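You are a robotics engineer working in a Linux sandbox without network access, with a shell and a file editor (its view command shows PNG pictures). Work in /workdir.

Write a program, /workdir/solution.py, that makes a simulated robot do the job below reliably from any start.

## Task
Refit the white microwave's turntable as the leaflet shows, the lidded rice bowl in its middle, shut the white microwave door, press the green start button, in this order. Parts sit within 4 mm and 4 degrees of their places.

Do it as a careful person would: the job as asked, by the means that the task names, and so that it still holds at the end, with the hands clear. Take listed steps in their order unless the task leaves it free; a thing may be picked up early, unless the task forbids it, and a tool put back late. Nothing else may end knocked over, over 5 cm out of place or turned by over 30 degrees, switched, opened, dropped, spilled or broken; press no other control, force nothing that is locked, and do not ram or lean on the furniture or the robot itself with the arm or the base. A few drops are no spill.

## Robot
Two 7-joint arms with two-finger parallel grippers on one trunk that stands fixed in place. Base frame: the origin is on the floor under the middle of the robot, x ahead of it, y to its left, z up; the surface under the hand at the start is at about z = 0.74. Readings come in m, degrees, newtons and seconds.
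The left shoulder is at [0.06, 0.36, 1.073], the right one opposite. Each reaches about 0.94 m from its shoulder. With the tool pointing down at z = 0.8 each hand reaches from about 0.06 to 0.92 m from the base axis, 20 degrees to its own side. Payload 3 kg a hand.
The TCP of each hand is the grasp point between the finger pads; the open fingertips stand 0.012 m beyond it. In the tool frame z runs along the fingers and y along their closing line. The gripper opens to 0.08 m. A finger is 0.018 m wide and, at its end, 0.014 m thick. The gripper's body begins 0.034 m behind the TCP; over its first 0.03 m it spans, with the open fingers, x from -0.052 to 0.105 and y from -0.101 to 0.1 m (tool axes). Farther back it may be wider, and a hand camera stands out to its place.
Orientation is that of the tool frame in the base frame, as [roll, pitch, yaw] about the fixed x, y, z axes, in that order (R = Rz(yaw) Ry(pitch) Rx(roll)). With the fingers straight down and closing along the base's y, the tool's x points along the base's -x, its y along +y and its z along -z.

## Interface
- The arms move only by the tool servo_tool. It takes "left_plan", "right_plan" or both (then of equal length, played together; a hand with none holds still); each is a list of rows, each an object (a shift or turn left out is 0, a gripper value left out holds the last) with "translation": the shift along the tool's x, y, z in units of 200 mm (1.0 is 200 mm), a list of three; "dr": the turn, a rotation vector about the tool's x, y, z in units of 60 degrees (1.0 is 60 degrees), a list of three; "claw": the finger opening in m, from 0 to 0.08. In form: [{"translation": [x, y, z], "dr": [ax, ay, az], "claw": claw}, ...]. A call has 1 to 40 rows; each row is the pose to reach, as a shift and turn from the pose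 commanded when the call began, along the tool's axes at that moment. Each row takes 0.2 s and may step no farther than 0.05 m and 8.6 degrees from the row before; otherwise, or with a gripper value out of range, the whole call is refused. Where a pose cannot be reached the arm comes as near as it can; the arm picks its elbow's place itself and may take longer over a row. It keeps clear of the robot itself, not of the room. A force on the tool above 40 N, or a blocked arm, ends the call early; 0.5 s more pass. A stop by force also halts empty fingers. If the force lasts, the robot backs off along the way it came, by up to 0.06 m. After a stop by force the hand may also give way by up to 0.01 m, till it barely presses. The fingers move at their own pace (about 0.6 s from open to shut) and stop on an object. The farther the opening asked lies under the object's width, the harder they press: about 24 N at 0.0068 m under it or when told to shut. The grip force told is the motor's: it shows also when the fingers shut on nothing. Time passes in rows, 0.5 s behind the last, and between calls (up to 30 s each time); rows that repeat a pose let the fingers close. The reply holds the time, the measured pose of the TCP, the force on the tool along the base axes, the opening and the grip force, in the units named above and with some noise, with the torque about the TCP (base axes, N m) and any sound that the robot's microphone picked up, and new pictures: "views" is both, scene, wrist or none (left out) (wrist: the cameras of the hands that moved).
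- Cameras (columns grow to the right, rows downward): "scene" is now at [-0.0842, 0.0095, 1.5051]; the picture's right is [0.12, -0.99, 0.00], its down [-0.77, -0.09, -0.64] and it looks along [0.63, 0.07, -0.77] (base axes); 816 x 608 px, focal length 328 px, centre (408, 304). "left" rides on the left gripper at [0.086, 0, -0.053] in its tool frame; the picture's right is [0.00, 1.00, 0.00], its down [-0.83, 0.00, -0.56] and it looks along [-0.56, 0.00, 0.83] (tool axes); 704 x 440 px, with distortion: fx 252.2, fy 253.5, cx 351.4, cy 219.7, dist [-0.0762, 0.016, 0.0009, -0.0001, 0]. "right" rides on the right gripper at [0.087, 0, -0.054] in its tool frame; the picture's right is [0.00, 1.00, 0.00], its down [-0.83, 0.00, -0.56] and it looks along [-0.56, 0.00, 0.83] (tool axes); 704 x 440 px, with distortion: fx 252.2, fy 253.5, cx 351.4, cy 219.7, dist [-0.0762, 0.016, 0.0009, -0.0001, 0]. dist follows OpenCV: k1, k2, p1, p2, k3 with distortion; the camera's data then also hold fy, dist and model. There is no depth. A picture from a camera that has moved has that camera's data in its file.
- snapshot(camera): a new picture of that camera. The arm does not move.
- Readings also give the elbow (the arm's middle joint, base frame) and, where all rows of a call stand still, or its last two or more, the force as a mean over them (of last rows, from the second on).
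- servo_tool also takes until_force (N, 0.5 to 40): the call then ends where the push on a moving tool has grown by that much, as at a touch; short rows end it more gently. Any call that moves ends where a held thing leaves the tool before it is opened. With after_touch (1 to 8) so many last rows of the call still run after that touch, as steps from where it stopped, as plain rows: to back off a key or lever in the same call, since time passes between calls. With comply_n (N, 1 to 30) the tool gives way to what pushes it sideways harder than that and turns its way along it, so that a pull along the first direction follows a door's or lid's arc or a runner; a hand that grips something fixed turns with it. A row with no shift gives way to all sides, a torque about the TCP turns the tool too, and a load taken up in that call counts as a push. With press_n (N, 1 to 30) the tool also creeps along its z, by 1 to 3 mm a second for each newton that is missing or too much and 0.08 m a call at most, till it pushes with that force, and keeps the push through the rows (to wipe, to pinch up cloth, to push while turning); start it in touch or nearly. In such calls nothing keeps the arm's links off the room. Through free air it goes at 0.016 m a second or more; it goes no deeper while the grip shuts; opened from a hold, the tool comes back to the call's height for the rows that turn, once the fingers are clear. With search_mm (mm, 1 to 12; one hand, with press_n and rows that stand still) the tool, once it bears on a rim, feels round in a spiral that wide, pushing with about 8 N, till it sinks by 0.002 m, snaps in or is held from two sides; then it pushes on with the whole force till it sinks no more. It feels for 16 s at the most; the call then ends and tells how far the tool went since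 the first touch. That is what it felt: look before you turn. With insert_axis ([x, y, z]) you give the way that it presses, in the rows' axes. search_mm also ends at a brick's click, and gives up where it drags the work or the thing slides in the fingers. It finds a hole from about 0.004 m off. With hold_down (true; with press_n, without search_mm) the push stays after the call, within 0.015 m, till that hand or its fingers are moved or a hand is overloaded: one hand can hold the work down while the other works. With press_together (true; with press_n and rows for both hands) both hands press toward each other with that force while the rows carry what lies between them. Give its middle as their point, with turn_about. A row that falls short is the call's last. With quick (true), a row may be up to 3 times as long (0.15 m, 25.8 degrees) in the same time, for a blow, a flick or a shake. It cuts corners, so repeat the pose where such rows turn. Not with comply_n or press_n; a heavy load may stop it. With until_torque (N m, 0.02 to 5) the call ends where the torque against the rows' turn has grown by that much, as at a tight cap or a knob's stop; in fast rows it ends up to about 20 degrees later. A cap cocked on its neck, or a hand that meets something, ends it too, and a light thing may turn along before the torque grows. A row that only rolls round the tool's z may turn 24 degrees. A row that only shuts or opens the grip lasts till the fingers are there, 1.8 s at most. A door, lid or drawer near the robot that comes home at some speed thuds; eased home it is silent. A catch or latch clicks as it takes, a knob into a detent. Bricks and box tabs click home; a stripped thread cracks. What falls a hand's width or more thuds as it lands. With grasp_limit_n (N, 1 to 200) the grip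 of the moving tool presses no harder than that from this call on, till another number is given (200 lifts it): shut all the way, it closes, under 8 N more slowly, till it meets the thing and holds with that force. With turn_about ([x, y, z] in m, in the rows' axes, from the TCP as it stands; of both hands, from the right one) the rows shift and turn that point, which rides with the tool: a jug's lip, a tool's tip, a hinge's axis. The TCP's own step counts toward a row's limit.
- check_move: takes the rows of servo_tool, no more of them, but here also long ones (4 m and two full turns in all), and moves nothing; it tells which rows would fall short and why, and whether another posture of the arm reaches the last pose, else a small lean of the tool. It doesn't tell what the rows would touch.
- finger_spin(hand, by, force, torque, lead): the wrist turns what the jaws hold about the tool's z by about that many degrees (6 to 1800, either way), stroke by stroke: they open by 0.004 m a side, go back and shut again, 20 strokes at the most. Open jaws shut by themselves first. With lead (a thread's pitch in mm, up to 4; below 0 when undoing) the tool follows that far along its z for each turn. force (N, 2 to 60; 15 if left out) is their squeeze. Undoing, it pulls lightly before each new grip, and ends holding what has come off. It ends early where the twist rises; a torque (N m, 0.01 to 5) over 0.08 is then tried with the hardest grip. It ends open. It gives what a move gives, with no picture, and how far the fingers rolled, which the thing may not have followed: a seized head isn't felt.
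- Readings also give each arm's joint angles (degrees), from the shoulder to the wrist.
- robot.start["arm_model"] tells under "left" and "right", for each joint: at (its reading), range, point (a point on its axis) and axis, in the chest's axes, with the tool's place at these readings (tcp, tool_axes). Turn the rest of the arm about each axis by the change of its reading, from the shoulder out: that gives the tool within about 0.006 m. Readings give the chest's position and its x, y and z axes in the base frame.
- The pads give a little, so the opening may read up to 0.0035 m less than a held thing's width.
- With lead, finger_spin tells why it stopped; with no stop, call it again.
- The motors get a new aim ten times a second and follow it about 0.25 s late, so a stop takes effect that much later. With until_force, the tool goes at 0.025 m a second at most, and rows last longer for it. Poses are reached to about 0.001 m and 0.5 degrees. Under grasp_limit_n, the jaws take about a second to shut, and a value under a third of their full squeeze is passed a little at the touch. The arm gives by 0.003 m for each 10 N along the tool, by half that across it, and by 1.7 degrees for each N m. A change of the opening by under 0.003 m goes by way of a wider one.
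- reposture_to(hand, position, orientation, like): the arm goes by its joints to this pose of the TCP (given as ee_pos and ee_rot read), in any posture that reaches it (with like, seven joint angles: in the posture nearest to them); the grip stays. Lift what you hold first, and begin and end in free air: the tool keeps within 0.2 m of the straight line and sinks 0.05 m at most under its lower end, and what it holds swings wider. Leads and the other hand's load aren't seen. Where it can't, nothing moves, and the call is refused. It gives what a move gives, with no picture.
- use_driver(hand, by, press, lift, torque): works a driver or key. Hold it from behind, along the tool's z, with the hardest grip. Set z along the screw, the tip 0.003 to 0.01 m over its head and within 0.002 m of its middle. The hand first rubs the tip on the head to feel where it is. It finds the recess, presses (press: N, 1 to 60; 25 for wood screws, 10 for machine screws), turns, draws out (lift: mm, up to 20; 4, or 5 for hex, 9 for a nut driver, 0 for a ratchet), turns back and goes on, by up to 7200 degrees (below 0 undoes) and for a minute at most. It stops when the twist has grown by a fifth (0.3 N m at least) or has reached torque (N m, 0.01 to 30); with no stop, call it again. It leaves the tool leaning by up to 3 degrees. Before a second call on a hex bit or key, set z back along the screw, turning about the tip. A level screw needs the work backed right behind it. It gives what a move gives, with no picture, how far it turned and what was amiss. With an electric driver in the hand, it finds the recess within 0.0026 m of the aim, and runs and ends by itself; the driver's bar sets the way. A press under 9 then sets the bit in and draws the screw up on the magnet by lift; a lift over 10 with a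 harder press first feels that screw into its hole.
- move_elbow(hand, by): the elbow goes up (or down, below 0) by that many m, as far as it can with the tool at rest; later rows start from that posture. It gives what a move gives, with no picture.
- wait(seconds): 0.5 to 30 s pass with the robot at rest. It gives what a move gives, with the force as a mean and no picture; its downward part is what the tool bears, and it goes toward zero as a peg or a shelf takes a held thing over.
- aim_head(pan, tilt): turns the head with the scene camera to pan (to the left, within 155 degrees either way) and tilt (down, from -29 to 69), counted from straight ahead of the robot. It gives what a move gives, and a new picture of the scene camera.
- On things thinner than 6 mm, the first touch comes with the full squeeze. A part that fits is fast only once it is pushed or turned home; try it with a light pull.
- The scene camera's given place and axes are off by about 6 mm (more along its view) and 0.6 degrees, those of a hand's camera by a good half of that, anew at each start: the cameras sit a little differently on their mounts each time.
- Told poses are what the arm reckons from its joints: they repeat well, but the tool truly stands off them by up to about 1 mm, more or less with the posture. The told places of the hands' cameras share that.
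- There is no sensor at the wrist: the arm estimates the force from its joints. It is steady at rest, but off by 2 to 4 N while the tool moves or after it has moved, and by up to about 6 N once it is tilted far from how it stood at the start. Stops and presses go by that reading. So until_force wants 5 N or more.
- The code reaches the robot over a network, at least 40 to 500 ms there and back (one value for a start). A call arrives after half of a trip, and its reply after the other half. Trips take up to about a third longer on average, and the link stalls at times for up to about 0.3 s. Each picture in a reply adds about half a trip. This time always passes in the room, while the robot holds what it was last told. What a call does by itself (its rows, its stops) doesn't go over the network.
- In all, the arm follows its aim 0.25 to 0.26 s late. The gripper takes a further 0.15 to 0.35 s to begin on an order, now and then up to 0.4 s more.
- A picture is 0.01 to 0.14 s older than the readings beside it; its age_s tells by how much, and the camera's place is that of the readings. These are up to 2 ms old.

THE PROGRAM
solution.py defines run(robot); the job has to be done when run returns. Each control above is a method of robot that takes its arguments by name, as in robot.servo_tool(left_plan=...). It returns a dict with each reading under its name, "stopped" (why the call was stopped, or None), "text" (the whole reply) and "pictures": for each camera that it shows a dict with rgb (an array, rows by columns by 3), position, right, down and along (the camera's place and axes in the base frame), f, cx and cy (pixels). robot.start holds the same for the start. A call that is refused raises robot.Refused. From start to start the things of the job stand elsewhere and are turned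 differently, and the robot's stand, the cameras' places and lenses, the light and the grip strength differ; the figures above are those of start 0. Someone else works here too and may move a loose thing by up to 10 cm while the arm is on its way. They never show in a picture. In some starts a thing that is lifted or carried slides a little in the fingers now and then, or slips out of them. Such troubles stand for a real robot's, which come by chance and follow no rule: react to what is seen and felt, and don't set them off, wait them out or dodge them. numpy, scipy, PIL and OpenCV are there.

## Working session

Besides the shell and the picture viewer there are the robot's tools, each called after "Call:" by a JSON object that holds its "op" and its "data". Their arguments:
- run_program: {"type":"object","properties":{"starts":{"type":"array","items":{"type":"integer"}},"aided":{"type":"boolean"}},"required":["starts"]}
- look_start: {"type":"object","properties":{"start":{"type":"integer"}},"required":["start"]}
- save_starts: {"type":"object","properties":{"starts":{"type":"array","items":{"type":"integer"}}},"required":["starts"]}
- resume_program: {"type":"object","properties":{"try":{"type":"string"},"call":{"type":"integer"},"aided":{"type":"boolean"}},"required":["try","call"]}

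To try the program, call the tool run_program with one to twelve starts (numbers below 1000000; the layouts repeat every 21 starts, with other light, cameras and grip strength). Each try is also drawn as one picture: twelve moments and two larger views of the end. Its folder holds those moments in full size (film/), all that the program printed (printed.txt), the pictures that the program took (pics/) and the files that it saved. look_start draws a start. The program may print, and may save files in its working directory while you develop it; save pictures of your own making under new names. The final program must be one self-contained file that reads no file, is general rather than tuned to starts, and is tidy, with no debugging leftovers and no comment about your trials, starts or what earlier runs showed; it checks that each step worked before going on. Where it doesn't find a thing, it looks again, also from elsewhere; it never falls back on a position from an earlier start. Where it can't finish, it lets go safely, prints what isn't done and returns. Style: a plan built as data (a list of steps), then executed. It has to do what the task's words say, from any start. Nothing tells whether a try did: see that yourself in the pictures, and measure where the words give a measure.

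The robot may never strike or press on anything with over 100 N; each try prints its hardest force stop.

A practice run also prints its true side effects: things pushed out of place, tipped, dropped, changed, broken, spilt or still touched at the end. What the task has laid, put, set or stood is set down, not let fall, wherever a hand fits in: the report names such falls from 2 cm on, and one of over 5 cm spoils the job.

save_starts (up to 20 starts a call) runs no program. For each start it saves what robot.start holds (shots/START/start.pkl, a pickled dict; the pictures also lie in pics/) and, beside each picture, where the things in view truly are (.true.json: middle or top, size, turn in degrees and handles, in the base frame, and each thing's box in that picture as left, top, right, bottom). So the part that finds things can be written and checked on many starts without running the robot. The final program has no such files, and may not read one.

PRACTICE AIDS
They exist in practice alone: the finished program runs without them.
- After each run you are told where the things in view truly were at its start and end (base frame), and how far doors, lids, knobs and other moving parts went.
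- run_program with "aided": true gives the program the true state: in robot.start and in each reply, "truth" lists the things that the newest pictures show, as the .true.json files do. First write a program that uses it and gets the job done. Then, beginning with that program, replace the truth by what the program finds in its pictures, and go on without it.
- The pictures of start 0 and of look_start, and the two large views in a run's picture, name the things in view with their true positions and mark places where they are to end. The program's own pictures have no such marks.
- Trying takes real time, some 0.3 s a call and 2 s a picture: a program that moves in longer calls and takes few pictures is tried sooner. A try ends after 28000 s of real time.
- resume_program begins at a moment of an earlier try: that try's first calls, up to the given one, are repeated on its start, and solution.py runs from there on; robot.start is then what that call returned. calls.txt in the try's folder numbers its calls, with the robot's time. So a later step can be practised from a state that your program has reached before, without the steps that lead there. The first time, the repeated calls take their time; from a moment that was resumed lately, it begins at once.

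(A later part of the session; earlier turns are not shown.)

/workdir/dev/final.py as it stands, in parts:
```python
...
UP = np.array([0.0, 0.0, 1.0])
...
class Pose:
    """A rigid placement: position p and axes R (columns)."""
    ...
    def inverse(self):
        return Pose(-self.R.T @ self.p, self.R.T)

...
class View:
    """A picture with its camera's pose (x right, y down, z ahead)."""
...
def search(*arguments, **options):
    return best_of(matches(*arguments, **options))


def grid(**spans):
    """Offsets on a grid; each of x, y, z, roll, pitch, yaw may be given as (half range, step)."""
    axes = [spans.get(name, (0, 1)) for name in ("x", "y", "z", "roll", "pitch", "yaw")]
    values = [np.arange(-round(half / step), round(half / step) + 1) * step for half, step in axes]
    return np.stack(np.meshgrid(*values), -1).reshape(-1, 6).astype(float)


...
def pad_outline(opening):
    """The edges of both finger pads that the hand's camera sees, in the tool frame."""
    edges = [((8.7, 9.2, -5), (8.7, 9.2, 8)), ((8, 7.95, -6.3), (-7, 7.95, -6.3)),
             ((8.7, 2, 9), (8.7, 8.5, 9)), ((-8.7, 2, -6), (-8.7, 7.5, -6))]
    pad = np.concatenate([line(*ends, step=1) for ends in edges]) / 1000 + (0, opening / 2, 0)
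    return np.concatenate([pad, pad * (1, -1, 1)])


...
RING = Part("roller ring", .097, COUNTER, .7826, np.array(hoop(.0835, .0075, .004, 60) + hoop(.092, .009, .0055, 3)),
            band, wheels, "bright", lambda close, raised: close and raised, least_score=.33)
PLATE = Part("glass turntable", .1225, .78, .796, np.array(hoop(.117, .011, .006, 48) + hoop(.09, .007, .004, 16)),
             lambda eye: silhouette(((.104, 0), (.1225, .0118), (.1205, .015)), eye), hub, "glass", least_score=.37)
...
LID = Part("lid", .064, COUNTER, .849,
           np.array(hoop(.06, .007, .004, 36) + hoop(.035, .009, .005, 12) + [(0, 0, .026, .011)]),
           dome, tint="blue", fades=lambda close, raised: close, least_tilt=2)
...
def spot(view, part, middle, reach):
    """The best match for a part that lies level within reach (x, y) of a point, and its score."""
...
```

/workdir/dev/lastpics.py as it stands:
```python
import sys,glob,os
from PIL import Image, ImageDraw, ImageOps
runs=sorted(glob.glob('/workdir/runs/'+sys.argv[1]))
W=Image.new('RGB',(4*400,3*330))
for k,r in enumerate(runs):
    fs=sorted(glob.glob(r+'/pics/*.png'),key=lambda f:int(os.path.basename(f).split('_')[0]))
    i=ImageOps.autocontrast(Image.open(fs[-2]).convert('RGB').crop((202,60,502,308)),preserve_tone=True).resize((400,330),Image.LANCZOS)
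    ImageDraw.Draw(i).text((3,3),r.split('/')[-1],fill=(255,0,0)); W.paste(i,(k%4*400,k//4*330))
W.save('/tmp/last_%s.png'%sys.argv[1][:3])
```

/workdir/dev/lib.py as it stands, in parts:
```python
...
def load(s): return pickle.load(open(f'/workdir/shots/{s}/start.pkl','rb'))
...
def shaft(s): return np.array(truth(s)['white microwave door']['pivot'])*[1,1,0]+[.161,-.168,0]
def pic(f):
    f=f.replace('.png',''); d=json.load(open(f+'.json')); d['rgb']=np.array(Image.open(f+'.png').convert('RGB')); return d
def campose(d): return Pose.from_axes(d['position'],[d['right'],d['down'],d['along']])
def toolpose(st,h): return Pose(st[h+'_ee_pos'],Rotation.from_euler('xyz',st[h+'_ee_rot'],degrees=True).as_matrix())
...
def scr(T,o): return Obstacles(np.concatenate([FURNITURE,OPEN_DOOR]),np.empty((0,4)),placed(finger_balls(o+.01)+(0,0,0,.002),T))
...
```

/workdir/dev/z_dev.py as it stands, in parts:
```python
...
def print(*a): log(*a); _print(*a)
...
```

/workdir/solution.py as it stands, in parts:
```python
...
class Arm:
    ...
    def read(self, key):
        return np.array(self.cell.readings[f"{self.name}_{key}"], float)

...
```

```bash
cd /workdir; cmp solution.py dev/final.py && echo same; timeout 200 python3 dev/lastpics.py '063_*'; ls runs | grep 063; cat runs/063_start4205/printed.txt | tail -30; ls runs/063_start4205; sed -n 1,60p dev/meas.py
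```

```text
same
063_start4200
063_start4202
063_start4204
063_start4205
063_start4207
063_start4208
063_start4209
063_start4213
063_start4214
063_start4216
063_start4217
063_start4220
lay the roller ring in its track: the roller ring has slipped
set the glass turntable on the coupler: the hand met something on its way to the glass turntable
set the glass turntable on the coupler: the hand met something on its way to the glass turntable
set the glass turntable on the coupler: the hand met something on its way to the glass turntable
Not done: set the glass turntable on the coupler; centre the turntable and its ring; stand the rice bowl in its middle; put the lid on the bowl; see that the turntable is still centred; shut the door; press the green start button
calls.txt
film
film.png
pics
printed.txt
solution.py
exec(open('lib.py').read())
for r in sorted(sum((glob.glob('/workdir/runs/'+g) for g in sys.argv[1:]),[])):
    s=int(r.split('start')[-1])
    fs=sorted(glob.glob(r+'/pics/*right.png'),key=lambda f:int(os.path.basename(f).split('_')[0]))
    fs=[f for f in fs if not os.path.basename(f).startswith('000')]
    if os.path.exists(r+'/meta.pkl'):
        M=[m for m in pickle.load(open(r+'/meta.pkl','rb')) if m['hand']=='right']; m=M[-2]
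        mount=(Pose(*m['base']).inverse()*Pose(*m['tool'])).inverse()*campose(pic(fs[-2]))
    else:
        st=load(s); mount=toolpose(st,'right').inverse()*campose(st['pictures']['right']); m=None
    d=pic(fs[-2]); base=Pose(-shaft(s)); T=base*campose(d)*mount.inverse()
    v=View(pic(fs[0]),mount,scr(T,.08)); sp=(.012,.001)
    E,sc=search(v,pad_outline(.08),Pose([0,0,0]),grid(x=sp,y=sp,z=sp),(.003,.003,.004,.4,.4,.4),blur=2.0,tries=2)
    v=View(d,T*E.inverse()*mount,scr(T,.08)); out=[]; P={}
    for part in (RING,PLATE,LID):
        g,_=spot(v,part,UP*part.seat,(.008,.008)); P[part]=g.p[:2]*1e3
        t,sc2=refine(v,part,[g],.002,(.004,.004,.002,3,3,2),False)
        o='%s %4.1f,%4.1f tilt %.1f'%(part.name[-4:],*P[part],t.tilt)
        if m:
            v.m=m; v.base=base; tp=true_pose(v,part)
            if tp: o+=' [%2.0f,%2.0f]'%tuple(tp.p[:2]*1e3)
        out.append(o)
    print(r.split('/')[-1],' | '.join(out),'| lid-plate %.1f'%np.linalg.norm(P[LID]-P[PLATE]),flush=True)
```

Call:
{"op": "save_starts", "data": {"starts": [4200,4202,4204,4205,4207,4208,4209,4213,4214,4216,4217,4220]}}

```text
shots/4200: start.pkl, pics/000_scene.true.json, pics/000_right.true.json, pics/000_left.true.json
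shots/4202: start.pkl, pics/000_scene.true.json, pics/000_right.true.json, pics/000_left.true.json
shots/4204: start.pkl, pics/000_scene.true.json, pics/000_right.true.json, pics/000_left.true.json
shots/4205: start.pkl, pics/000_scene.true.json, pics/000_right.true.json, pics/000_left.true.json
shots/4207: start.pkl, pics/000_scene.true.json, pics/000_right.true.json, pics/000_left.true.json
shots/4208: start.pkl, pics/000_scene.true.json, pics/000_right.true.json, pics/000_left.true.json
shots/4209: start.pkl, pics/000_scene.true.json, pics/000_right.true.json, pics/000_left.true.json
shots/4213: start.pkl, pics/000_scene.true.json, pics/000_right.true.json, pics/000_left.true.json
shots/4214: start.pkl, pics/000_scene.true.json, pics/000_right.true.json, pics/000_left.true.json
shots/4216: start.pkl, pics/000_scene.true.json, pics/000_right.true.json, pics/000_left.true.json
shots/4217: start.pkl, pics/000_scene.true.json, pics/000_right.true.json, pics/000_left.true.json
shots/4220: start.pkl, pics/000_scene.true.json, pics/000_right.true.json, pics/000_left.true.json
```

View /tmp/last_063.png

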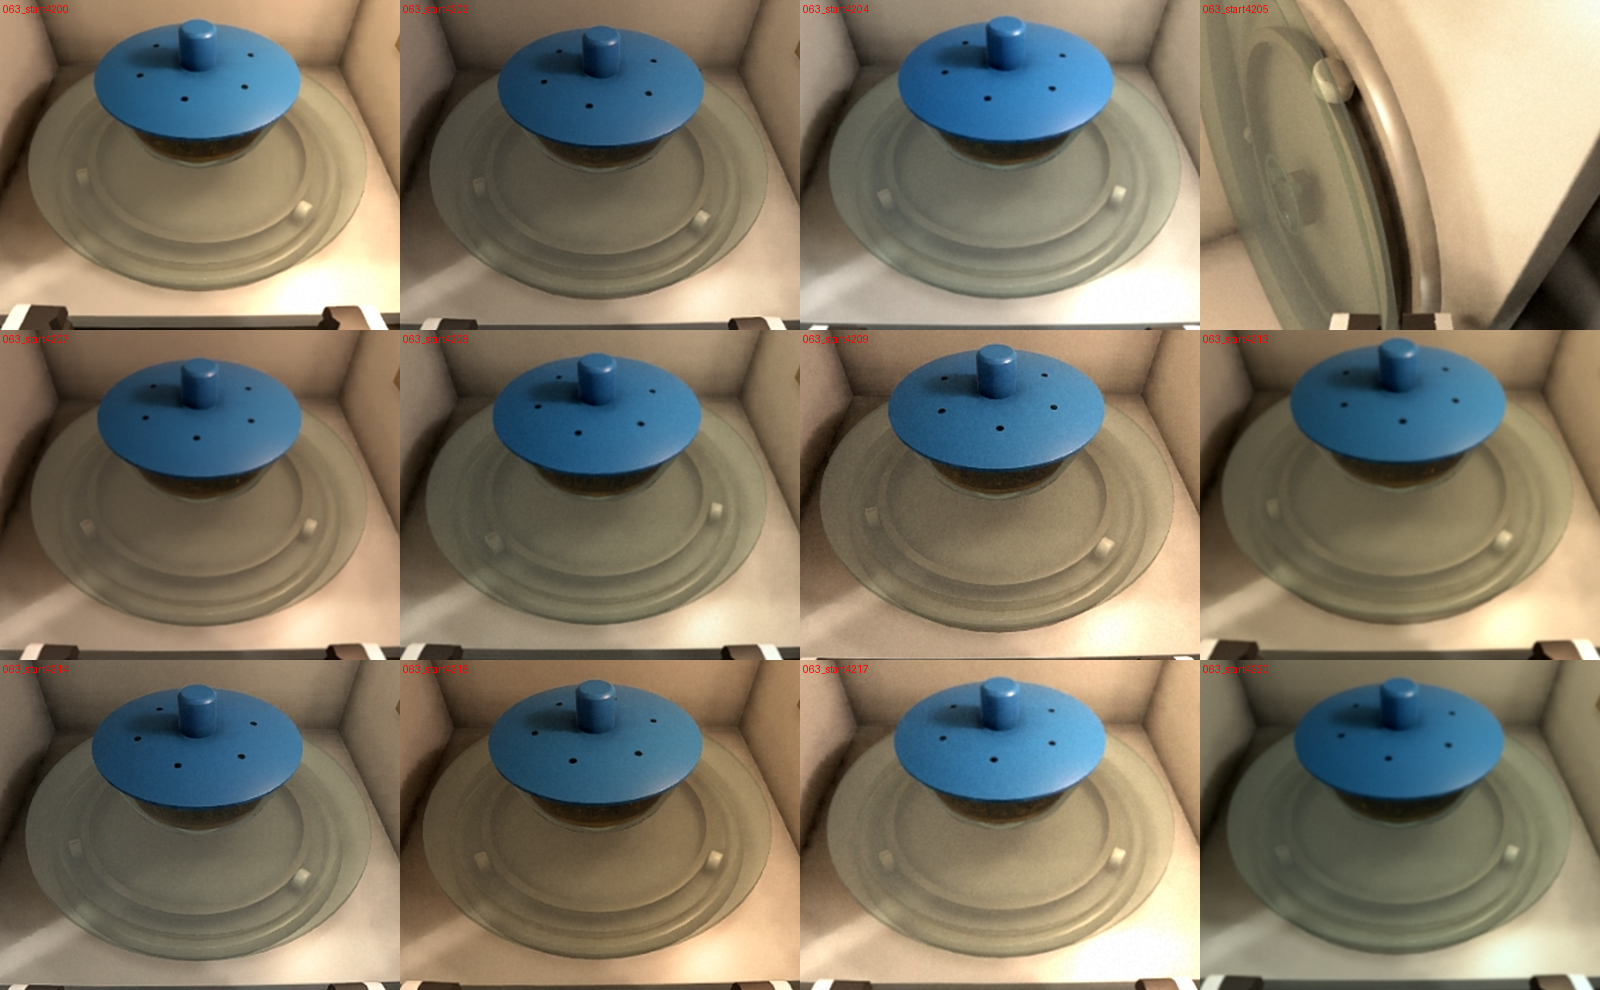

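View /workdir/runs/063_start4205/film.png

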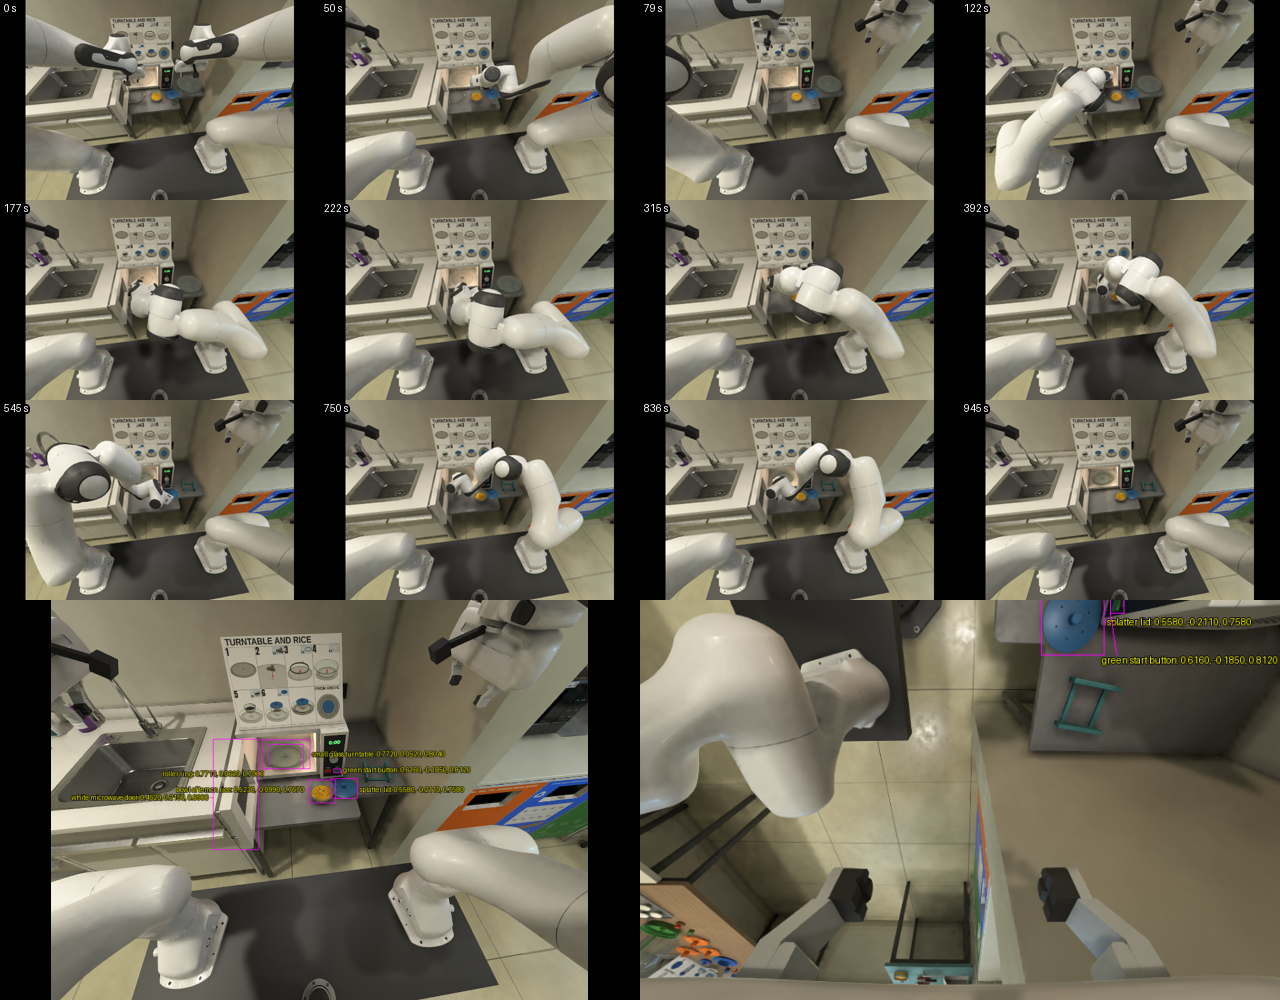

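```bash
cd /workdir/dev; nproc; for g in '063_start420[02]' '063_start420[478]' '063_start4209 063_start421[34]' '063_start421[67] 063_start4220'; do (set -f; timeout 500 python3 meas.py $g) & done; wait
```

```text
2
063_start4204 ring  0.7, 0.6 tilt 0.5 | able -0.8,-1.5 tilt 2.7 | lid -1.2,-1.9 tilt 0.6 | lid-plate 0.6
063_start4216 ring -0.9,-0.2 tilt 1.4 | able -0.4, 0.5 tilt 2.5 | lid -1.2, 1.0 tilt 0.4 | lid-plate 0.9
063_start4200 ring  0.9,-2.1 tilt 1.3 | able -0.6, 0.7 tilt 1.1 | lid -0.1, 0.5 tilt 0.3 | lid-plate 0.5
063_start4209 ring  0.3, 1.6 tilt 1.5 | able  2.4, 1.0 tilt 1.2 | lid  4.2, 0.9 tilt 0.4 | lid-plate 1.7
063_start4213 ring  1.4, 1.1 tilt 1.5 | able  5.7, 1.5 tilt 1.7 | lid  4.4,-0.4 tilt 0.4 | lid-plate 2.3
063_start4202 ring  0.1,-1.4 tilt 0.4 | able  1.5,-1.8 tilt 1.1 | lid  4.2,-3.1 tilt 0.2 | lid-plate 3.0
063_start4207 ring  2.0, 1.7 tilt 0.7 | able -1.4, 1.5 tilt 1.8 | lid -0.5, 1.4 tilt 0.2 | lid-plate 0.8
063_start4217 ring  0.2,-0.8 tilt 1.0 | able -0.5,-0.2 tilt 1.2 | lid  1.5, 0.2 tilt 0.2 | lid-plate 2.0
063_start4208 ring  1.5, 0.0 tilt 1.0 | able -0.2, 0.7 tilt 2.0 | lid -0.9, 0.0 tilt 0.7 | lid-plate 1.0
063_start4214 ring -0.8, 0.7 tilt 2.1 | able -0.9,-0.5 tilt 0.7 | lid -0.3,-0.2 tilt 0.2 | lid-plate 0.8
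063_start4220 ring  1.4,-1.1 tilt 0.5 | able  0.0,-2.6 tilt 3.1 | lid -0.7,-2.3 tilt 0.7 | lid-plate 0.8
```

```bash
cd /workdir; for s in 4213 4202 4209; do echo == $s; ls runs/063_start$s/pics | grep png | sort -n | tail -6; tail -32 runs/063_start$s/calls.txt | cut -c1-130; done; cp solution.py dev/final_063.py
cat > dev/probe_truth.py <<'E'
def run(robot):
    reply = robot.snapshot(camera="right")
    for thing in reply.get("truth", []):
        print(thing if not isinstance(reply["truth"], dict) else (thing, reply["truth"][thing]))
E
cd dev; python3 - <<'E'
exec(open('lib.py').read())
for s in (4213,4202,4209): print(s, shaft(s))
E
```

```text
== 4213
294_left.png
296_left.png
298_left.png
314_right.png
316_right.png
342_right.png
272 579.6 s servo_tool
273 579.7 s snapshot
274 581.7 s servo_tool
275 581.8 s snapshot
276 584.6 s servo_tool
277 587.1 s reposture_to
278 588.7 s reposture_to
279 590.5 s reposture_to
280 592.3 s reposture_to
281 593.9 s servo_tool
282 595.8 s servo_tool
283 598.2 s reposture_to
284 600.5 s reposture_to
285 601.5 s servo_tool
286 609.7 s servo_tool
287 612.6 s servo_tool
288 613.8 s servo_tool
289 615.0 s servo_tool
290 616.6 s reposture_to
291 618.7 s reposture_to
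292 620.4 s reposture_to
293 622.2 s servo_tool
294 623.9 s servo_tool
295 625.8 s reposture_to
296 627.8 s reposture_to
297 629.6 s reposture_to
298 630.9 s reposture_to
299 631.9 s servo_tool
300 632.0 s snapshot
301 633.6 s servo_tool
302 637.7 s servo_tool
303 639.1 s servo_tool
== 4202
327_left.png
329_left.png
331_left.png
348_right.png
350_right.png
377_right.png
305 619.8 s snapshot
306 621.7 s servo_tool
307 621.8 s snapshot
308 624.2 s servo_tool
309 626.1 s reposture_to
310 627.8 s reposture_to
311 629.7 s reposture_to
312 631.2 s reposture_to
313 633.0 s servo_tool
314 634.5 s servo_tool
315 637.0 s reposture_to
316 639.4 s reposture_to
317 640.5 s servo_tool
318 648.7 s servo_tool
319 651.6 s servo_tool
320 652.8 s servo_tool
321 654.1 s servo_tool
322 656.0 s reposture_to
323 657.9 s reposture_to
324 659.8 s reposture_to
325 661.6 s reposture_to
326 663.6 s servo_tool
327 665.2 s servo_tool
328 667.4 s reposture_to
329 669.5 s reposture_to
330 670.8 s reposture_to
331 672.0 s reposture_to
332 673.0 s servo_tool
333 673.1 s snapshot
334 674.7 s servo_tool
335 679.4 s servo_tool
336 680.8 s servo_tool
== 4209
293_right.png
295_right.png
297_right.png
305_right.png
307_right.png
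336_right.png
264 603.4 s servo_tool
265 603.7 s snapshot
266 606.6 s servo_tool
267 609.9 s reposture_to
268 612.1 s reposture_to
269 614.2 s reposture_to
270 616.5 s reposture_to
271 618.5 s reposture_to
272 621.1 s reposture_to
273 623.0 s servo_tool
274 624.8 s servo_tool
275 627.4 s reposture_to
276 630.0 s reposture_to
277 631.3 s servo_tool
278 639.8 s servo_tool
279 642.8 s servo_tool
280 644.3 s servo_tool
281 645.9 s servo_tool
282 647.8 s reposture_to
283 650.1 s reposture_to
284 652.1 s reposture_to
285 654.2 s servo_tool
286 656.0 s servo_tool
287 658.9 s reposture_to
288 661.0 s reposture_to
289 663.1 s reposture_to
290 664.9 s reposture_to
291 666.2 s servo_tool
292 666.5 s snapshot
293 668.5 s servo_tool
294 673.4 s servo_tool
295 675.0 s servo_tool
4213 [0.731 0.06  0.   ]
4202 [0.781 0.11  0.   ]
4209 [0.731 0.06  0.   ]
```

```bash
cd /workdir; cp dev/probe_truth.py solution.py
```

```text
(no output)
```

Call:
{"op": "resume_program", "data": {"try": "063_start4213", "call": 275, "aided": true}}

```text
start 4213: the program ran to its end; ended at 580 s after 1 calls; force stops 0; side effects: none; picture: runs/065_start4213/film.png
truly, at the start (base frame, m): roller ring middle [0.524, 0.106, 0.747], turned -105.0 degrees; small glass turntable middle [0.613, -0.41, 0.784], turned -96.0 degrees; bowl of lemon rice middle [0.442, -0.074, 0.767], turned -90.0 degrees; splatter lid middle [0.528, -0.227, 0.758], turned -96.0 degrees; drive coupler middle [0.552, -0.029, 0.746], turned -111.0 degrees; white microwave door middle [0.402, 0.215, 0.89], turned to 90.0 degrees (shut 0.0, open 90.0); green start button middle [0.566, -0.185, 0.812], slid to -0.0 (shut 0.0, open 0.003); turntable leaflet middle [0.717, 0.005, 1.153], turned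 -90.0 degrees; white microwave time dial middle [0.559, -0.163, 0.89], turned to 0.0 degrees (shut 0.0, open 300.0); drying stand middle [0.613, -0.41, 0.76], turned -96.0 degrees; red stop button middle [0.566, -0.141, 0.812], slid to -0.0 (shut 0.0, open 0.003)
truly, at the end (base frame, m): roller ring middle [0.737, 0.059, 0.789], turned -101.0 degrees; small glass turntable middle [0.734, 0.059, 0.8], turned -76.0 degrees; bowl of lemon rice middle [0.734, 0.06, 0.828], turned -38.0 degrees; splatter lid middle [0.734, 0.06, 0.867], turned -116.0 degrees; drive coupler middle [0.735, 0.061, 0.789], turned -79.0 degrees; white microwave door middle [0.402, 0.215, 0.89], turned to 90.0 degrees (shut 0.0, open 90.0); green start button middle [0.566, -0.185, 0.812], slid to -0.0 (shut 0.0, open 0.003); red stop button middle [0.566, -0.141, 0.812], slid to -0.0 (shut 0.0, open 0.003); white microwave time dial middle [0.559, -0.163, 0.89], turned to 0.0 degrees (shut 0.0, open 300.0); turntable leaflet middle [0.717, 0.005, 1.153], turned -90.0 degrees
truly, parts that move: white microwave door turns from 0 (shut) to 90 (open) degrees: 90 at the start, 90 to 90 on the way, 90 at the end; green start button slides from 0 (shut) to 3 (open) mm: -0 at the start, -0 to -0 on the way, -0 at the end; white microwave time dial turns from 0 (shut) to 300 (open) degrees: 0 at the start, 0 to 0 on the way, 0 at the end; red stop button slides from 0 (shut) to 3 (open) mm: -0 at the start, -0 to -0 on the way, -0 at the end
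{'name': 'roller ring', 'centre': [0.737, 0.059, 0.789], 'size': [0.175, 0.183, 0.014], 'yaw': -101.0, 'tilt': 0, 'foot_top_z': [0.782, 0.796]}
{'name': 'small glass turntable', 'centre': [0.734, 0.059, 0.8], 'size': [0.245, 0.245, 0.022], 'yaw': -76.0, 'tilt': 0, 'foot_top_z': [0.789, 0.811]}
{'name': 'bowl of lemon rice', 'centre': [0.734, 0.06, 0.828], 'size': [0.121, 0.121, 0.055], 'yaw': -38.0, 'tilt': 0, 'foot_top_z': [0.801, 0.856]}
{'name': 'splatter lid', 'centre': [0.734, 0.06, 0.867], 'size': [0.128, 0.128, 0.036], 'yaw': -116.0, 'tilt': 0, 'foot_top_z': [0.849, 0.885]}
{'name': 'drive coupler', 'centre': [0.735, 0.061, 0.789], 'size': [0.035, 0.032, 0.012], 'yaw': -79.0, 'tilt': 0, 'foot_top_z': [0.783, 0.795]}
{'name': 'white microwave door', 'centre': [0.402, 0.215, 0.89], 'handles': [[0.265, 0.264, 0.89]], 'moves': 'turns', 'axis': [0.0, 0.0, -1.0], 'pivot': [0.57, 0.228, 0.88], 'now': 90.0, 'shut_open': [0.0, 90.0]}
{'name': 'green start button', 'centre': [0.566, -0.185, 0.812], 'handles': [[0.562, -0.185, 0.812]], 'moves': 'slides', 'axis': [1.0, 0.0, 0.0], 'now': -0.0, 'shut_open': [0.0, 0.003]}
{'name': 'red stop button', 'centre': [0.566, -0.141, 0.812], 'handles': [[0.562, -0.141, 0.812]], 'moves': 'slides', 'axis': [1.0, 0.0, 0.0], 'now': -0.0, 'shut_open': [0.0, 0.003]}
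{'name': 'white microwave time dial', 'centre': [0.559, -0.163, 0.89], 'handles': [[0.556, -0.163, 0.89]], 'moves': 'turns', 'axis': [1.0, 0.0, 0.0], 'pivot': [0.568, -0.163, 0.89], 'now': 0.0, 'shut_open': [0.0, 300.0]}
{'name': 'turntable leaflet', 'centre': [0.717, 0.005, 1.153], 'size': [0.42, 0.193, 0.265], 'yaw': -90.0, 'tilt': 0, 'foot_top_z': [1.02, 1.285]}
```

```bash
cd /workdir; cp dev/final_063.py solution.py; cmp solution.py runs/063_start4213/solution.py && echo restored; cat runs/064*/printed.txt | cut -c1-300
```

```text
restored
cat: 'runs/064*/printed.txt': No such file or directory
```

```bash
cd /workdir; grep -n -A8 'def shaft' dev/lib.py; ls runs/065_start4213 runs/065_start4213/pics; python3 - <<'E'
import glob,json
from PIL import Image
import numpy as np
a=Image.open('runs/063_start4213/pics/316_right.png').convert('RGB')
f=sorted(glob.glob('runs/065_start4213/pics/*right.png'))[-1]
b=Image.open(f).convert('RGB')
box=(130,20,570,400)
a=a.crop(box).resize((880,760));b=b.crop(box).resize((880,760))
d=np.clip(128+4*(np.asarray(a,float)-np.asarray(b,float)),0,255).astype('uint8')
Image.fromarray(np.hstack([a,b,d])).resize((1980,570)).save('/tmp/cmp4213.png')
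E
grep -n 'def ' solution.py | tail -48; grep -n -A75 '^def centre' solution.py | head -150
```

```text
12:def shaft(s): return np.array(truth(s)['white microwave door']['pivot'])*[1,1,0]+[.161,-.168,0]
13-def pic(f):
14-    f=f.replace('.png',''); d=json.load(open(f+'.json')); d['rgb']=np.array(Image.open(f+'.png').convert('RGB')); return d
15-def campose(d): return Pose.from_axes(d['position'],[d['right'],d['down'],d['along']])
16-def toolpose(st,h): return Pose(st[h+'_ee_pos'],Rotation.from_euler('xyz',st[h+'_ee_rot'],degrees=True).as_matrix())
17-def draw(view,items,zoom=3,pad=25,gamma=.8,size=None):
18-    pts=[view.project(p.apply(o)).mean(1) for o,p in items]
19-    H,W=view.rgb.shape[:2]
20-    lo=np.clip(pts[0].min(0)-pad,0,[W-20,H-20]).astype(int); hi=np.clip(pts[0].max(0)+pad,lo+20,[W,H]).astype(int)
runs/065_start4213:
calls.txt
film
film.png
pics
printed.txt
solution.py

runs/065_start4213/pics:
316_right.json
316_right.png
317_right.json
317_right.png
1526:    def stations(grip, place, stations):
1530:    def approach(self, grip, place):
1533:    def lift(self, grip, place, drag):
1539:    def descent(self, grip, goal):
1550:    def crowding(self, way, grip, loaded):
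1553:    def seatings(self, grip):
1558:    def slips(self, pose):
1565:    def opening(self):
1568:    def take(self, place, drag):
1581:    def carry(self, goal):
1593:    def temper(self):
1599:    def check_ring(self, view):
1605:    def shift(self, goal):
1610:    def pivot(self, stations, tilt):
1622:    def seat(self, goal):
1635:    def release(self):
1644:def bowl_grips():
1655:    def approach(self, grip, place):
1661:    def descent(self, grip, goal):
1668:    def bring(self, goal):
1672:    def out_of_the_way(self):
1683:def knob_grip(yaw, dip):
1695:    def __init__(self, cell):
1700:    def on_bowl(place):
1703:    def approach(self, grip, place):
1709:    def fetching(self, grip, place, drags):
1712:    def lift(self, grip, place, drag):
1717:    def confirm(self, view, place):
1721:    def lowered(self, grip):
1724:    def seatings(self, grip):
1727:    def levelling(self, grip, goal):
1737:    def passage(self, grip, goal):
1741:    def descent(self, grip, goal):
1745:    def seat_shift(self, view):
1753:    def bring(self, goal):
1759:    def carry(self, goal):
1777:def get_ready(cell, attempt):
1787:def find_parts(cell, attempt):
1794:def next_trip(cell, kind):
1807:def bring_home(cell, kind):
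1817:def fit(kind, onto=None):
1820:    def act(cell, attempt):
1827:def nudge_plate(cell, shift):
1837:def centre_turntable(cell, attempt):
1859:def shut_door(cell, attempt):
1872:def press_start(cell, attempt):
1908:def carry_out(cell, step):
1919:def run(robot):
1837:def centre_turntable(cell, attempt):
1838-    """A ring off to the front or a side is nudged; one too far back comes forward as the plate is let down anew."""
1839-    if not inspect(cell, PLATE):
1840-        raise Trouble("the glass turntable was not seen")
1841-    ring, plate = (cell.places[part].p * (1, 1, 0) for part in (RING, PLATE))
1842-    ring_off, plate_off = np.linalg.norm([ring, plate], axis=1)
1843-    laden = inside(cell.places[BOWL])
1844-    close = (.0036 if laden else .0026) + .0002 * attempt
1845-    in_the_way = ring_off > close and plate @ ring < -.002 * ring_off
1846-    if ring_off > close and ring[0] < abs(ring[1]) - .0015 and not in_the_way:
1847-        nudge_plate(cell, (max(-ring[0] - .0008, abs(ring[1]) / 3), -ring[1], 0))
1848-    elif max(ring_off, -plate[0] - .0006) > close + .0001 and ring[0] > .0015 and not laden:
1849-        transfer = PlateTransfer(cell)
1850-        transfer.run(transfer.choose())
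1851-    elif plate_off > max(close, ring_off) or in_the_way:
1852-        x, y, _ = plate * (-.55 if laden else -1)
1853-        nudge_plate(cell, (min(x, max(x - ring[0], 0) / 2), y, 0))
1854-    else:
1855-        return ring_off < .0045
1856-    return False
1857-
1858-
1859-def shut_door(cell, attempt):
1860-    """The fingertips push the door round by its outer face and ease it home."""
1861-    homes = [tool((PANEL - .012, y, .995), 0, dip, 180) for y, dip in product((-.07, -.02), (78, 88))]
1862-    arcs = [[home.turned(UP, -angle, HINGE) for angle in range(97, 3, -3)] for home in homes]
1863-    arm, way = roomiest(cell, [[arc[0] + UP * .07, *arc] for arc in arcs])
1864-    arm.move(*way[1:], stride=.013)
1865-    met = arm.touch(arm.pose + (.03, 0, 0), 15 + 5 * attempt, .002)
1866-    home = met and abs(arm.pose.p[0] - homes[0].p[0]) < .005
1867-    arm.move(arm.pose + (-.04, 0, .01))
1868-    cell.door = SHUT_DOOR if home else OPEN_DOOR
1869-    return home and (cell.heard("click") or attempt > 0)
1870-
1871-
1872-def press_start(cell, attempt):
1873-    presses = [tool(START_BUTTON, yaw, 12) * Pose((0, 0, -.012)) for yaw in (0, -10, 10)]
1874-    arm, (before, press) = roomiest(cell, [[press + (-.08, 0, 0), press] for press in presses])
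1875-    span = (.01, .001)
1876-    shift, score = search(arm.look(), BUTTON_OUTLINE, Pose((0, 0, 0)), grid(y=span, z=span), (0, .002, .002, 0, 0, 0),
1877-                          "green")
1878-    if score < .3:
1879-        raise Trouble("the green button was not seen")
1880-    arm.move(press + shift.p + (-.012, 0, 0))
1881-    arm.touch(press + shift.p + (.008, 0, 0), 8 + 3 * attempt, .001)
1882-    arm.move(before)
1883-    return cell.heard("click")
1884-
1885-
1886-@dataclass
1887-class Step:
1888-    title: str
1889-    act: Callable       # does the step, or a part of it, and tells whether it is then done
1890-    attempts: int
1891-
1892-
1893-PLAN = [
1894-    Step("find the microwave", get_ready, 2),
1895-    Step("find the parts", find_parts, 2),
1896-    Step("put the drive coupler on the shaft", fit(CouplerTransfer), 10),
1897-    Step("lay the roller ring in its track", fit(RingTransfer), 14),
1898-    Step("set the glass turntable on the coupler", fit(PlateTransfer, onto=RingTransfer), 12),
1899-    Step("centre the turntable and its ring", centre_turntable, 10),
1900-    Step("stand the rice bowl in its middle", fit(BowlTransfer), 8),
1901-    Step("put the lid on the bowl", fit(LidTransfer, onto=BowlTransfer), 12),
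1902-    Step("see that the turntable is still centred", centre_turntable, 6),
1903-    Step("shut the door", shut_door, 3),
1904-    Step("press the green start button", press_start, 3),
1905-]
1906-
1907-
1908-def carry_out(cell, step):
1909-    cell.failures, cell.corrections = [], 0
1910-    for attempt in range(step.attempts):
1911-        try:
1912-            if step.act(cell, attempt):
```

View /tmp/cmp4213.png

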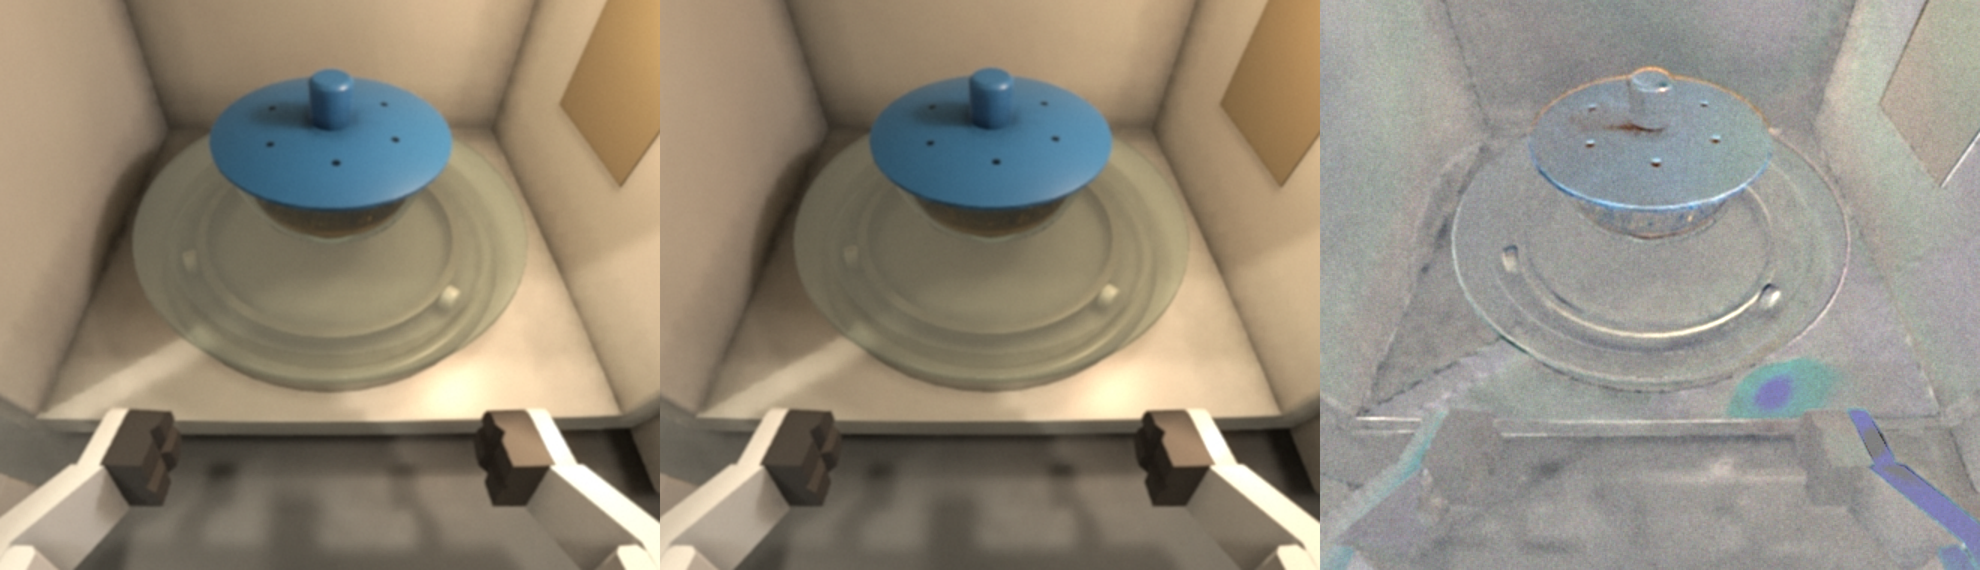

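```bash
cd /workdir/dev; grep -n -A14 'def true_pose' lib.py; cat > /tmp/m2.py <<'E'
exec(open('lib.py').read())
s=4213; st=load(s); mount=toolpose(st,'right').inverse()*campose(st['pictures']['right'])
fs=sorted(glob.glob('/workdir/runs/063_start4213/pics/*right.png'),key=lambda f:int(os.path.basename(f).split('_')[0]))
fs=[f for f in fs if not os.path.basename(f).startswith('000')]
base=Pose(-shaft(s)); T=base*campose(pic(fs[-2]))*mount.inverse()
v=View(pic(fs[0]),mount,scr(T,.08)); sp=(.012,.001)
E,sc=search(v,pad_outline(.08),Pose([0,0,0]),grid(x=sp,y=sp,z=sp),(.003,.003,.004,.4,.4,.4),blur=2.0,tries=2)
for f in sys.argv[1:]:
    d=pic(f); T=base*campose(d)*mount.inverse()
    v=View(d,T*E.inverse()*mount,scr(T,.08)); out=[]
    for part in (RING,PLATE,LID):
        g,_=spot(v,part,UP*part.seat,(.008,.008)); out.append('%s %4.1f,%4.1f'%(part.name[-5:],*(g.p[:2]*1e3)))
    print(f[-32:],' | '.join(out),flush=True)
E
timeout 120 python3 /tmp/m2.py /workdir/runs/063_start4213/pics/316_right.png & timeout 120 python3 /tmp/m2.py /workdir/runs/065_start4213/pics/316_right.png /workdir/runs/065_start4213/pics/317_right.png; wait
```

```text
56:def true_pose(v,part):
57-    n,h=NAMES[part]; t=v.m['truth'].get(n)
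58-    if t is None: return None
59-    yaw=t['yaw']+90; off={COUPLER:.004,RING:.0052}.get(part,0)
60-    return v.base*level(np.array(t['centre'])-UP*h-off*heading(yaw),yaw)
61-def cached():
62-    out=[]
63-    for r,L in pickle.load(open('/tmp/A.pkl','rb')).items():
64-        for d,p,R,m,tp,tR,s in L:
65-            v=View(d,Pose(p,R),scr(Pose(tp,tR),m['opening'])); v.m=m; v.tool=Pose(tp,tR); v.start=s; v.base=Pose(-shaft(s)); v.call=m['call']; out.append(v)
66-    return out
67-def offline(s):
68-    class R: start=load(s%21)
69-    c=Cell(R); c.stand_at(Pose(-shaft(s))); T=truth(s)
70-    class V: m={'truth':T}; base=c.base
063_start4213/pics/316_right.png  ring  1.4, 1.1 | table  5.7, 1.5 | lid  4.4,-0.4
065_start4213/pics/316_right.png  ring  3.3, 0.7 | table  6.3, 0.3 | lid  4.6,-0.5
065_start4213/pics/317_right.png  ring  3.3, 0.9 | table  6.4, 0.6 | lid  4.6,-0.4
```

```bash
cd /workdir; cp dev/probe_truth.py solution.py; (setsid nohup sh -c 'sleep 1500; cp /workdir/dev/final_063.py /workdir/solution.py' >/dev/null 2>&1 & echo $! > /tmp/restore.pid)
```

```text
(no output)
```

Call:
{"op": "resume_program", "data": {"try": "063_start4209", "call": 265, "aided": true}}

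```text
start 4209: the program ran to its end; ended at 605 s after 1 calls; force stops 0; side effects: none; picture: runs/066_start4209/film.png
truly, at the start (base frame, m): roller ring middle [0.502, 0.132, 0.747], turned -83.0 degrees; small glass turntable middle [0.598, -0.376, 0.784], turned -90.0 degrees; bowl of lemon rice middle [0.442, -0.074, 0.767], turned -90.0 degrees; splatter lid middle [0.495, -0.202, 0.758], turned -90.0 degrees; drive coupler middle [0.493, 0.127, 0.746], turned -85.0 degrees; white microwave door middle [0.402, 0.215, 0.89], turned to 90.0 degrees (shut 0.0, open 90.0); green start button middle [0.566, -0.185, 0.812], slid to -0.0 (shut 0.0, open 0.003); white microwave time dial middle [0.559, -0.163, 0.89], turned to 0.0 degrees (shut 0.0, open 300.0); turntable leaflet middle [0.724, -0.01, 1.153], turned -91.0 degrees; red stop button middle [0.566, -0.141, 0.812], slid to -0.0 (shut 0.0, open 0.003); drying stand middle [0.598, -0.376, 0.76], turned -90.0 degrees
truly, at the end (base frame, m): roller ring middle [0.734, 0.06, 0.789], turned -100.0 degrees; small glass turntable middle [0.732, 0.061, 0.8], turned -70.0 degrees; bowl of lemon rice middle [0.733, 0.061, 0.828], turned -64.0 degrees; splatter lid middle [0.733, 0.061, 0.867], turned -57.0 degrees; drive coupler middle [0.734, 0.061, 0.789], turned -70.0 degrees; white microwave door middle [0.402, 0.215, 0.89], turned to 90.0 degrees (shut 0.0, open 90.0); green start button middle [0.566, -0.185, 0.812], slid to -0.0 (shut 0.0, open 0.003); red stop button middle [0.566, -0.141, 0.812], slid to -0.0 (shut 0.0, open 0.003); white microwave time dial middle [0.559, -0.163, 0.89], turned to 0.0 degrees (shut 0.0, open 300.0); turntable leaflet middle [0.724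, -0.01, 1.153], turned -91.0 degrees
truly, parts that move: white microwave door turns from 0 (shut) to 90 (open) degrees: 90 at the start, 90 to 90 on the way, 90 at the end; green start button slides from 0 (shut) to 3 (open) mm: -0 at the start, -0 to -0 on the way, -0 at the end; white microwave time dial turns from 0 (shut) to 300 (open) degrees: 0 at the start, 0 to 0 on the way, 0 at the end; red stop button slides from 0 (shut) to 3 (open) mm: -0 at the start, -0 to -0 on the way, -0 at the end
{'name': 'roller ring', 'centre': [0.734, 0.06, 0.789], 'size': [0.175, 0.183, 0.014], 'yaw': -100.0, 'tilt': 0, 'foot_top_z': [0.782, 0.796]}
{'name': 'small glass turntable', 'centre': [0.732, 0.061, 0.8], 'size': [0.245, 0.245, 0.022], 'yaw': -70.0, 'tilt': 0, 'foot_top_z': [0.789, 0.811]}
{'name': 'bowl of lemon rice', 'centre': [0.733, 0.061, 0.828], 'size': [0.121, 0.121, 0.055], 'yaw': -64.0, 'tilt': 0, 'foot_top_z': [0.801, 0.856]}
{'name': 'splatter lid', 'centre': [0.733, 0.061, 0.867], 'size': [0.128, 0.128, 0.036], 'yaw': -57.0, 'tilt': 0, 'foot_top_z': [0.849, 0.885]}
{'name': 'drive coupler', 'centre': [0.734, 0.061, 0.789], 'size': [0.035, 0.032, 0.012], 'yaw': -70.0, 'tilt': 0, 'foot_top_z': [0.783, 0.795]}
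{'name': 'white microwave door', 'centre': [0.402, 0.215, 0.89], 'handles': [[0.265, 0.264, 0.89]], 'moves': 'turns', 'axis': [0.0, 0.0, -1.0], 'pivot': [0.57, 0.228, 0.88], 'now': 90.0, 'shut_open': [0.0, 90.0]}
{'name': 'green start button', 'centre': [0.566, -0.185, 0.812], 'handles': [[0.562, -0.185, 0.812]], 'moves': 'slides', 'axis': [1.0, 0.0, 0.0], 'now': -0.0, 'shut_open': [0.0, 0.003]}
{'name': 'red stop button', 'centre': [0.566, -0.141, 0.812], 'handles': [[0.562, -0.141, 0.812]], 'moves': 'slides', 'axis': [1.0, 0.0, 0.0], 'now': -0.0, 'shut_open': [0.0, 0.003]}
{'name': 'white microwave time dial', 'centre': [0.559, -0.163, 0.89], 'handles': [[0.556, -0.163, 0.89]], 'moves': 'turns', 'axis': [1.0, 0.0, 0.0], 'pivot': [0.568, -0.163, 0.89], 'now': 0.0, 'shut_open': [0.0, 300.0]}
{'name': 'turntable leaflet', 'centre': [0.724, -0.01, 1.153], 'size': [0.42, 0.193, 0.265], 'yaw': -91.0, 'tilt': 0, 'foot_top_z': [1.02, 1.285]}
```

```bash
cd /workdir; cp dev/final_063.py solution.py; cmp solution.py runs/063_start4209/solution.py && echo restored; wc -l solution.py
```

```text
restored
1928 solution.py
```

```bash
cd /workdir/dev; kill -- -$(cat /tmp/restore.pid) 2>/dev/null; sed 's/4213/4209/g' /tmp/m2.py > /tmp/m3.py; timeout 60 python3 /tmp/m3.py /workdir/runs/063_start4209/pics/307_right.png $(ls /workdir/runs/066_start4209/pics/*right.png); cmp ../solution.py ../runs/063_start4200/solution.py && echo "final file in place"
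```

```text
063_start4209/pics/307_right.png  ring  0.3, 1.6 | table  2.4, 1.0 | lid  4.2, 0.9
066_start4209/pics/308_right.png  ring  0.2, 1.7 | table  2.1, 1.3 | lid  4.2, 0.9
066_start4209/pics/309_right.png  ring  0.2, 1.8 | table  2.3, 1.2 | lid  4.2, 1.0
final file in place
```

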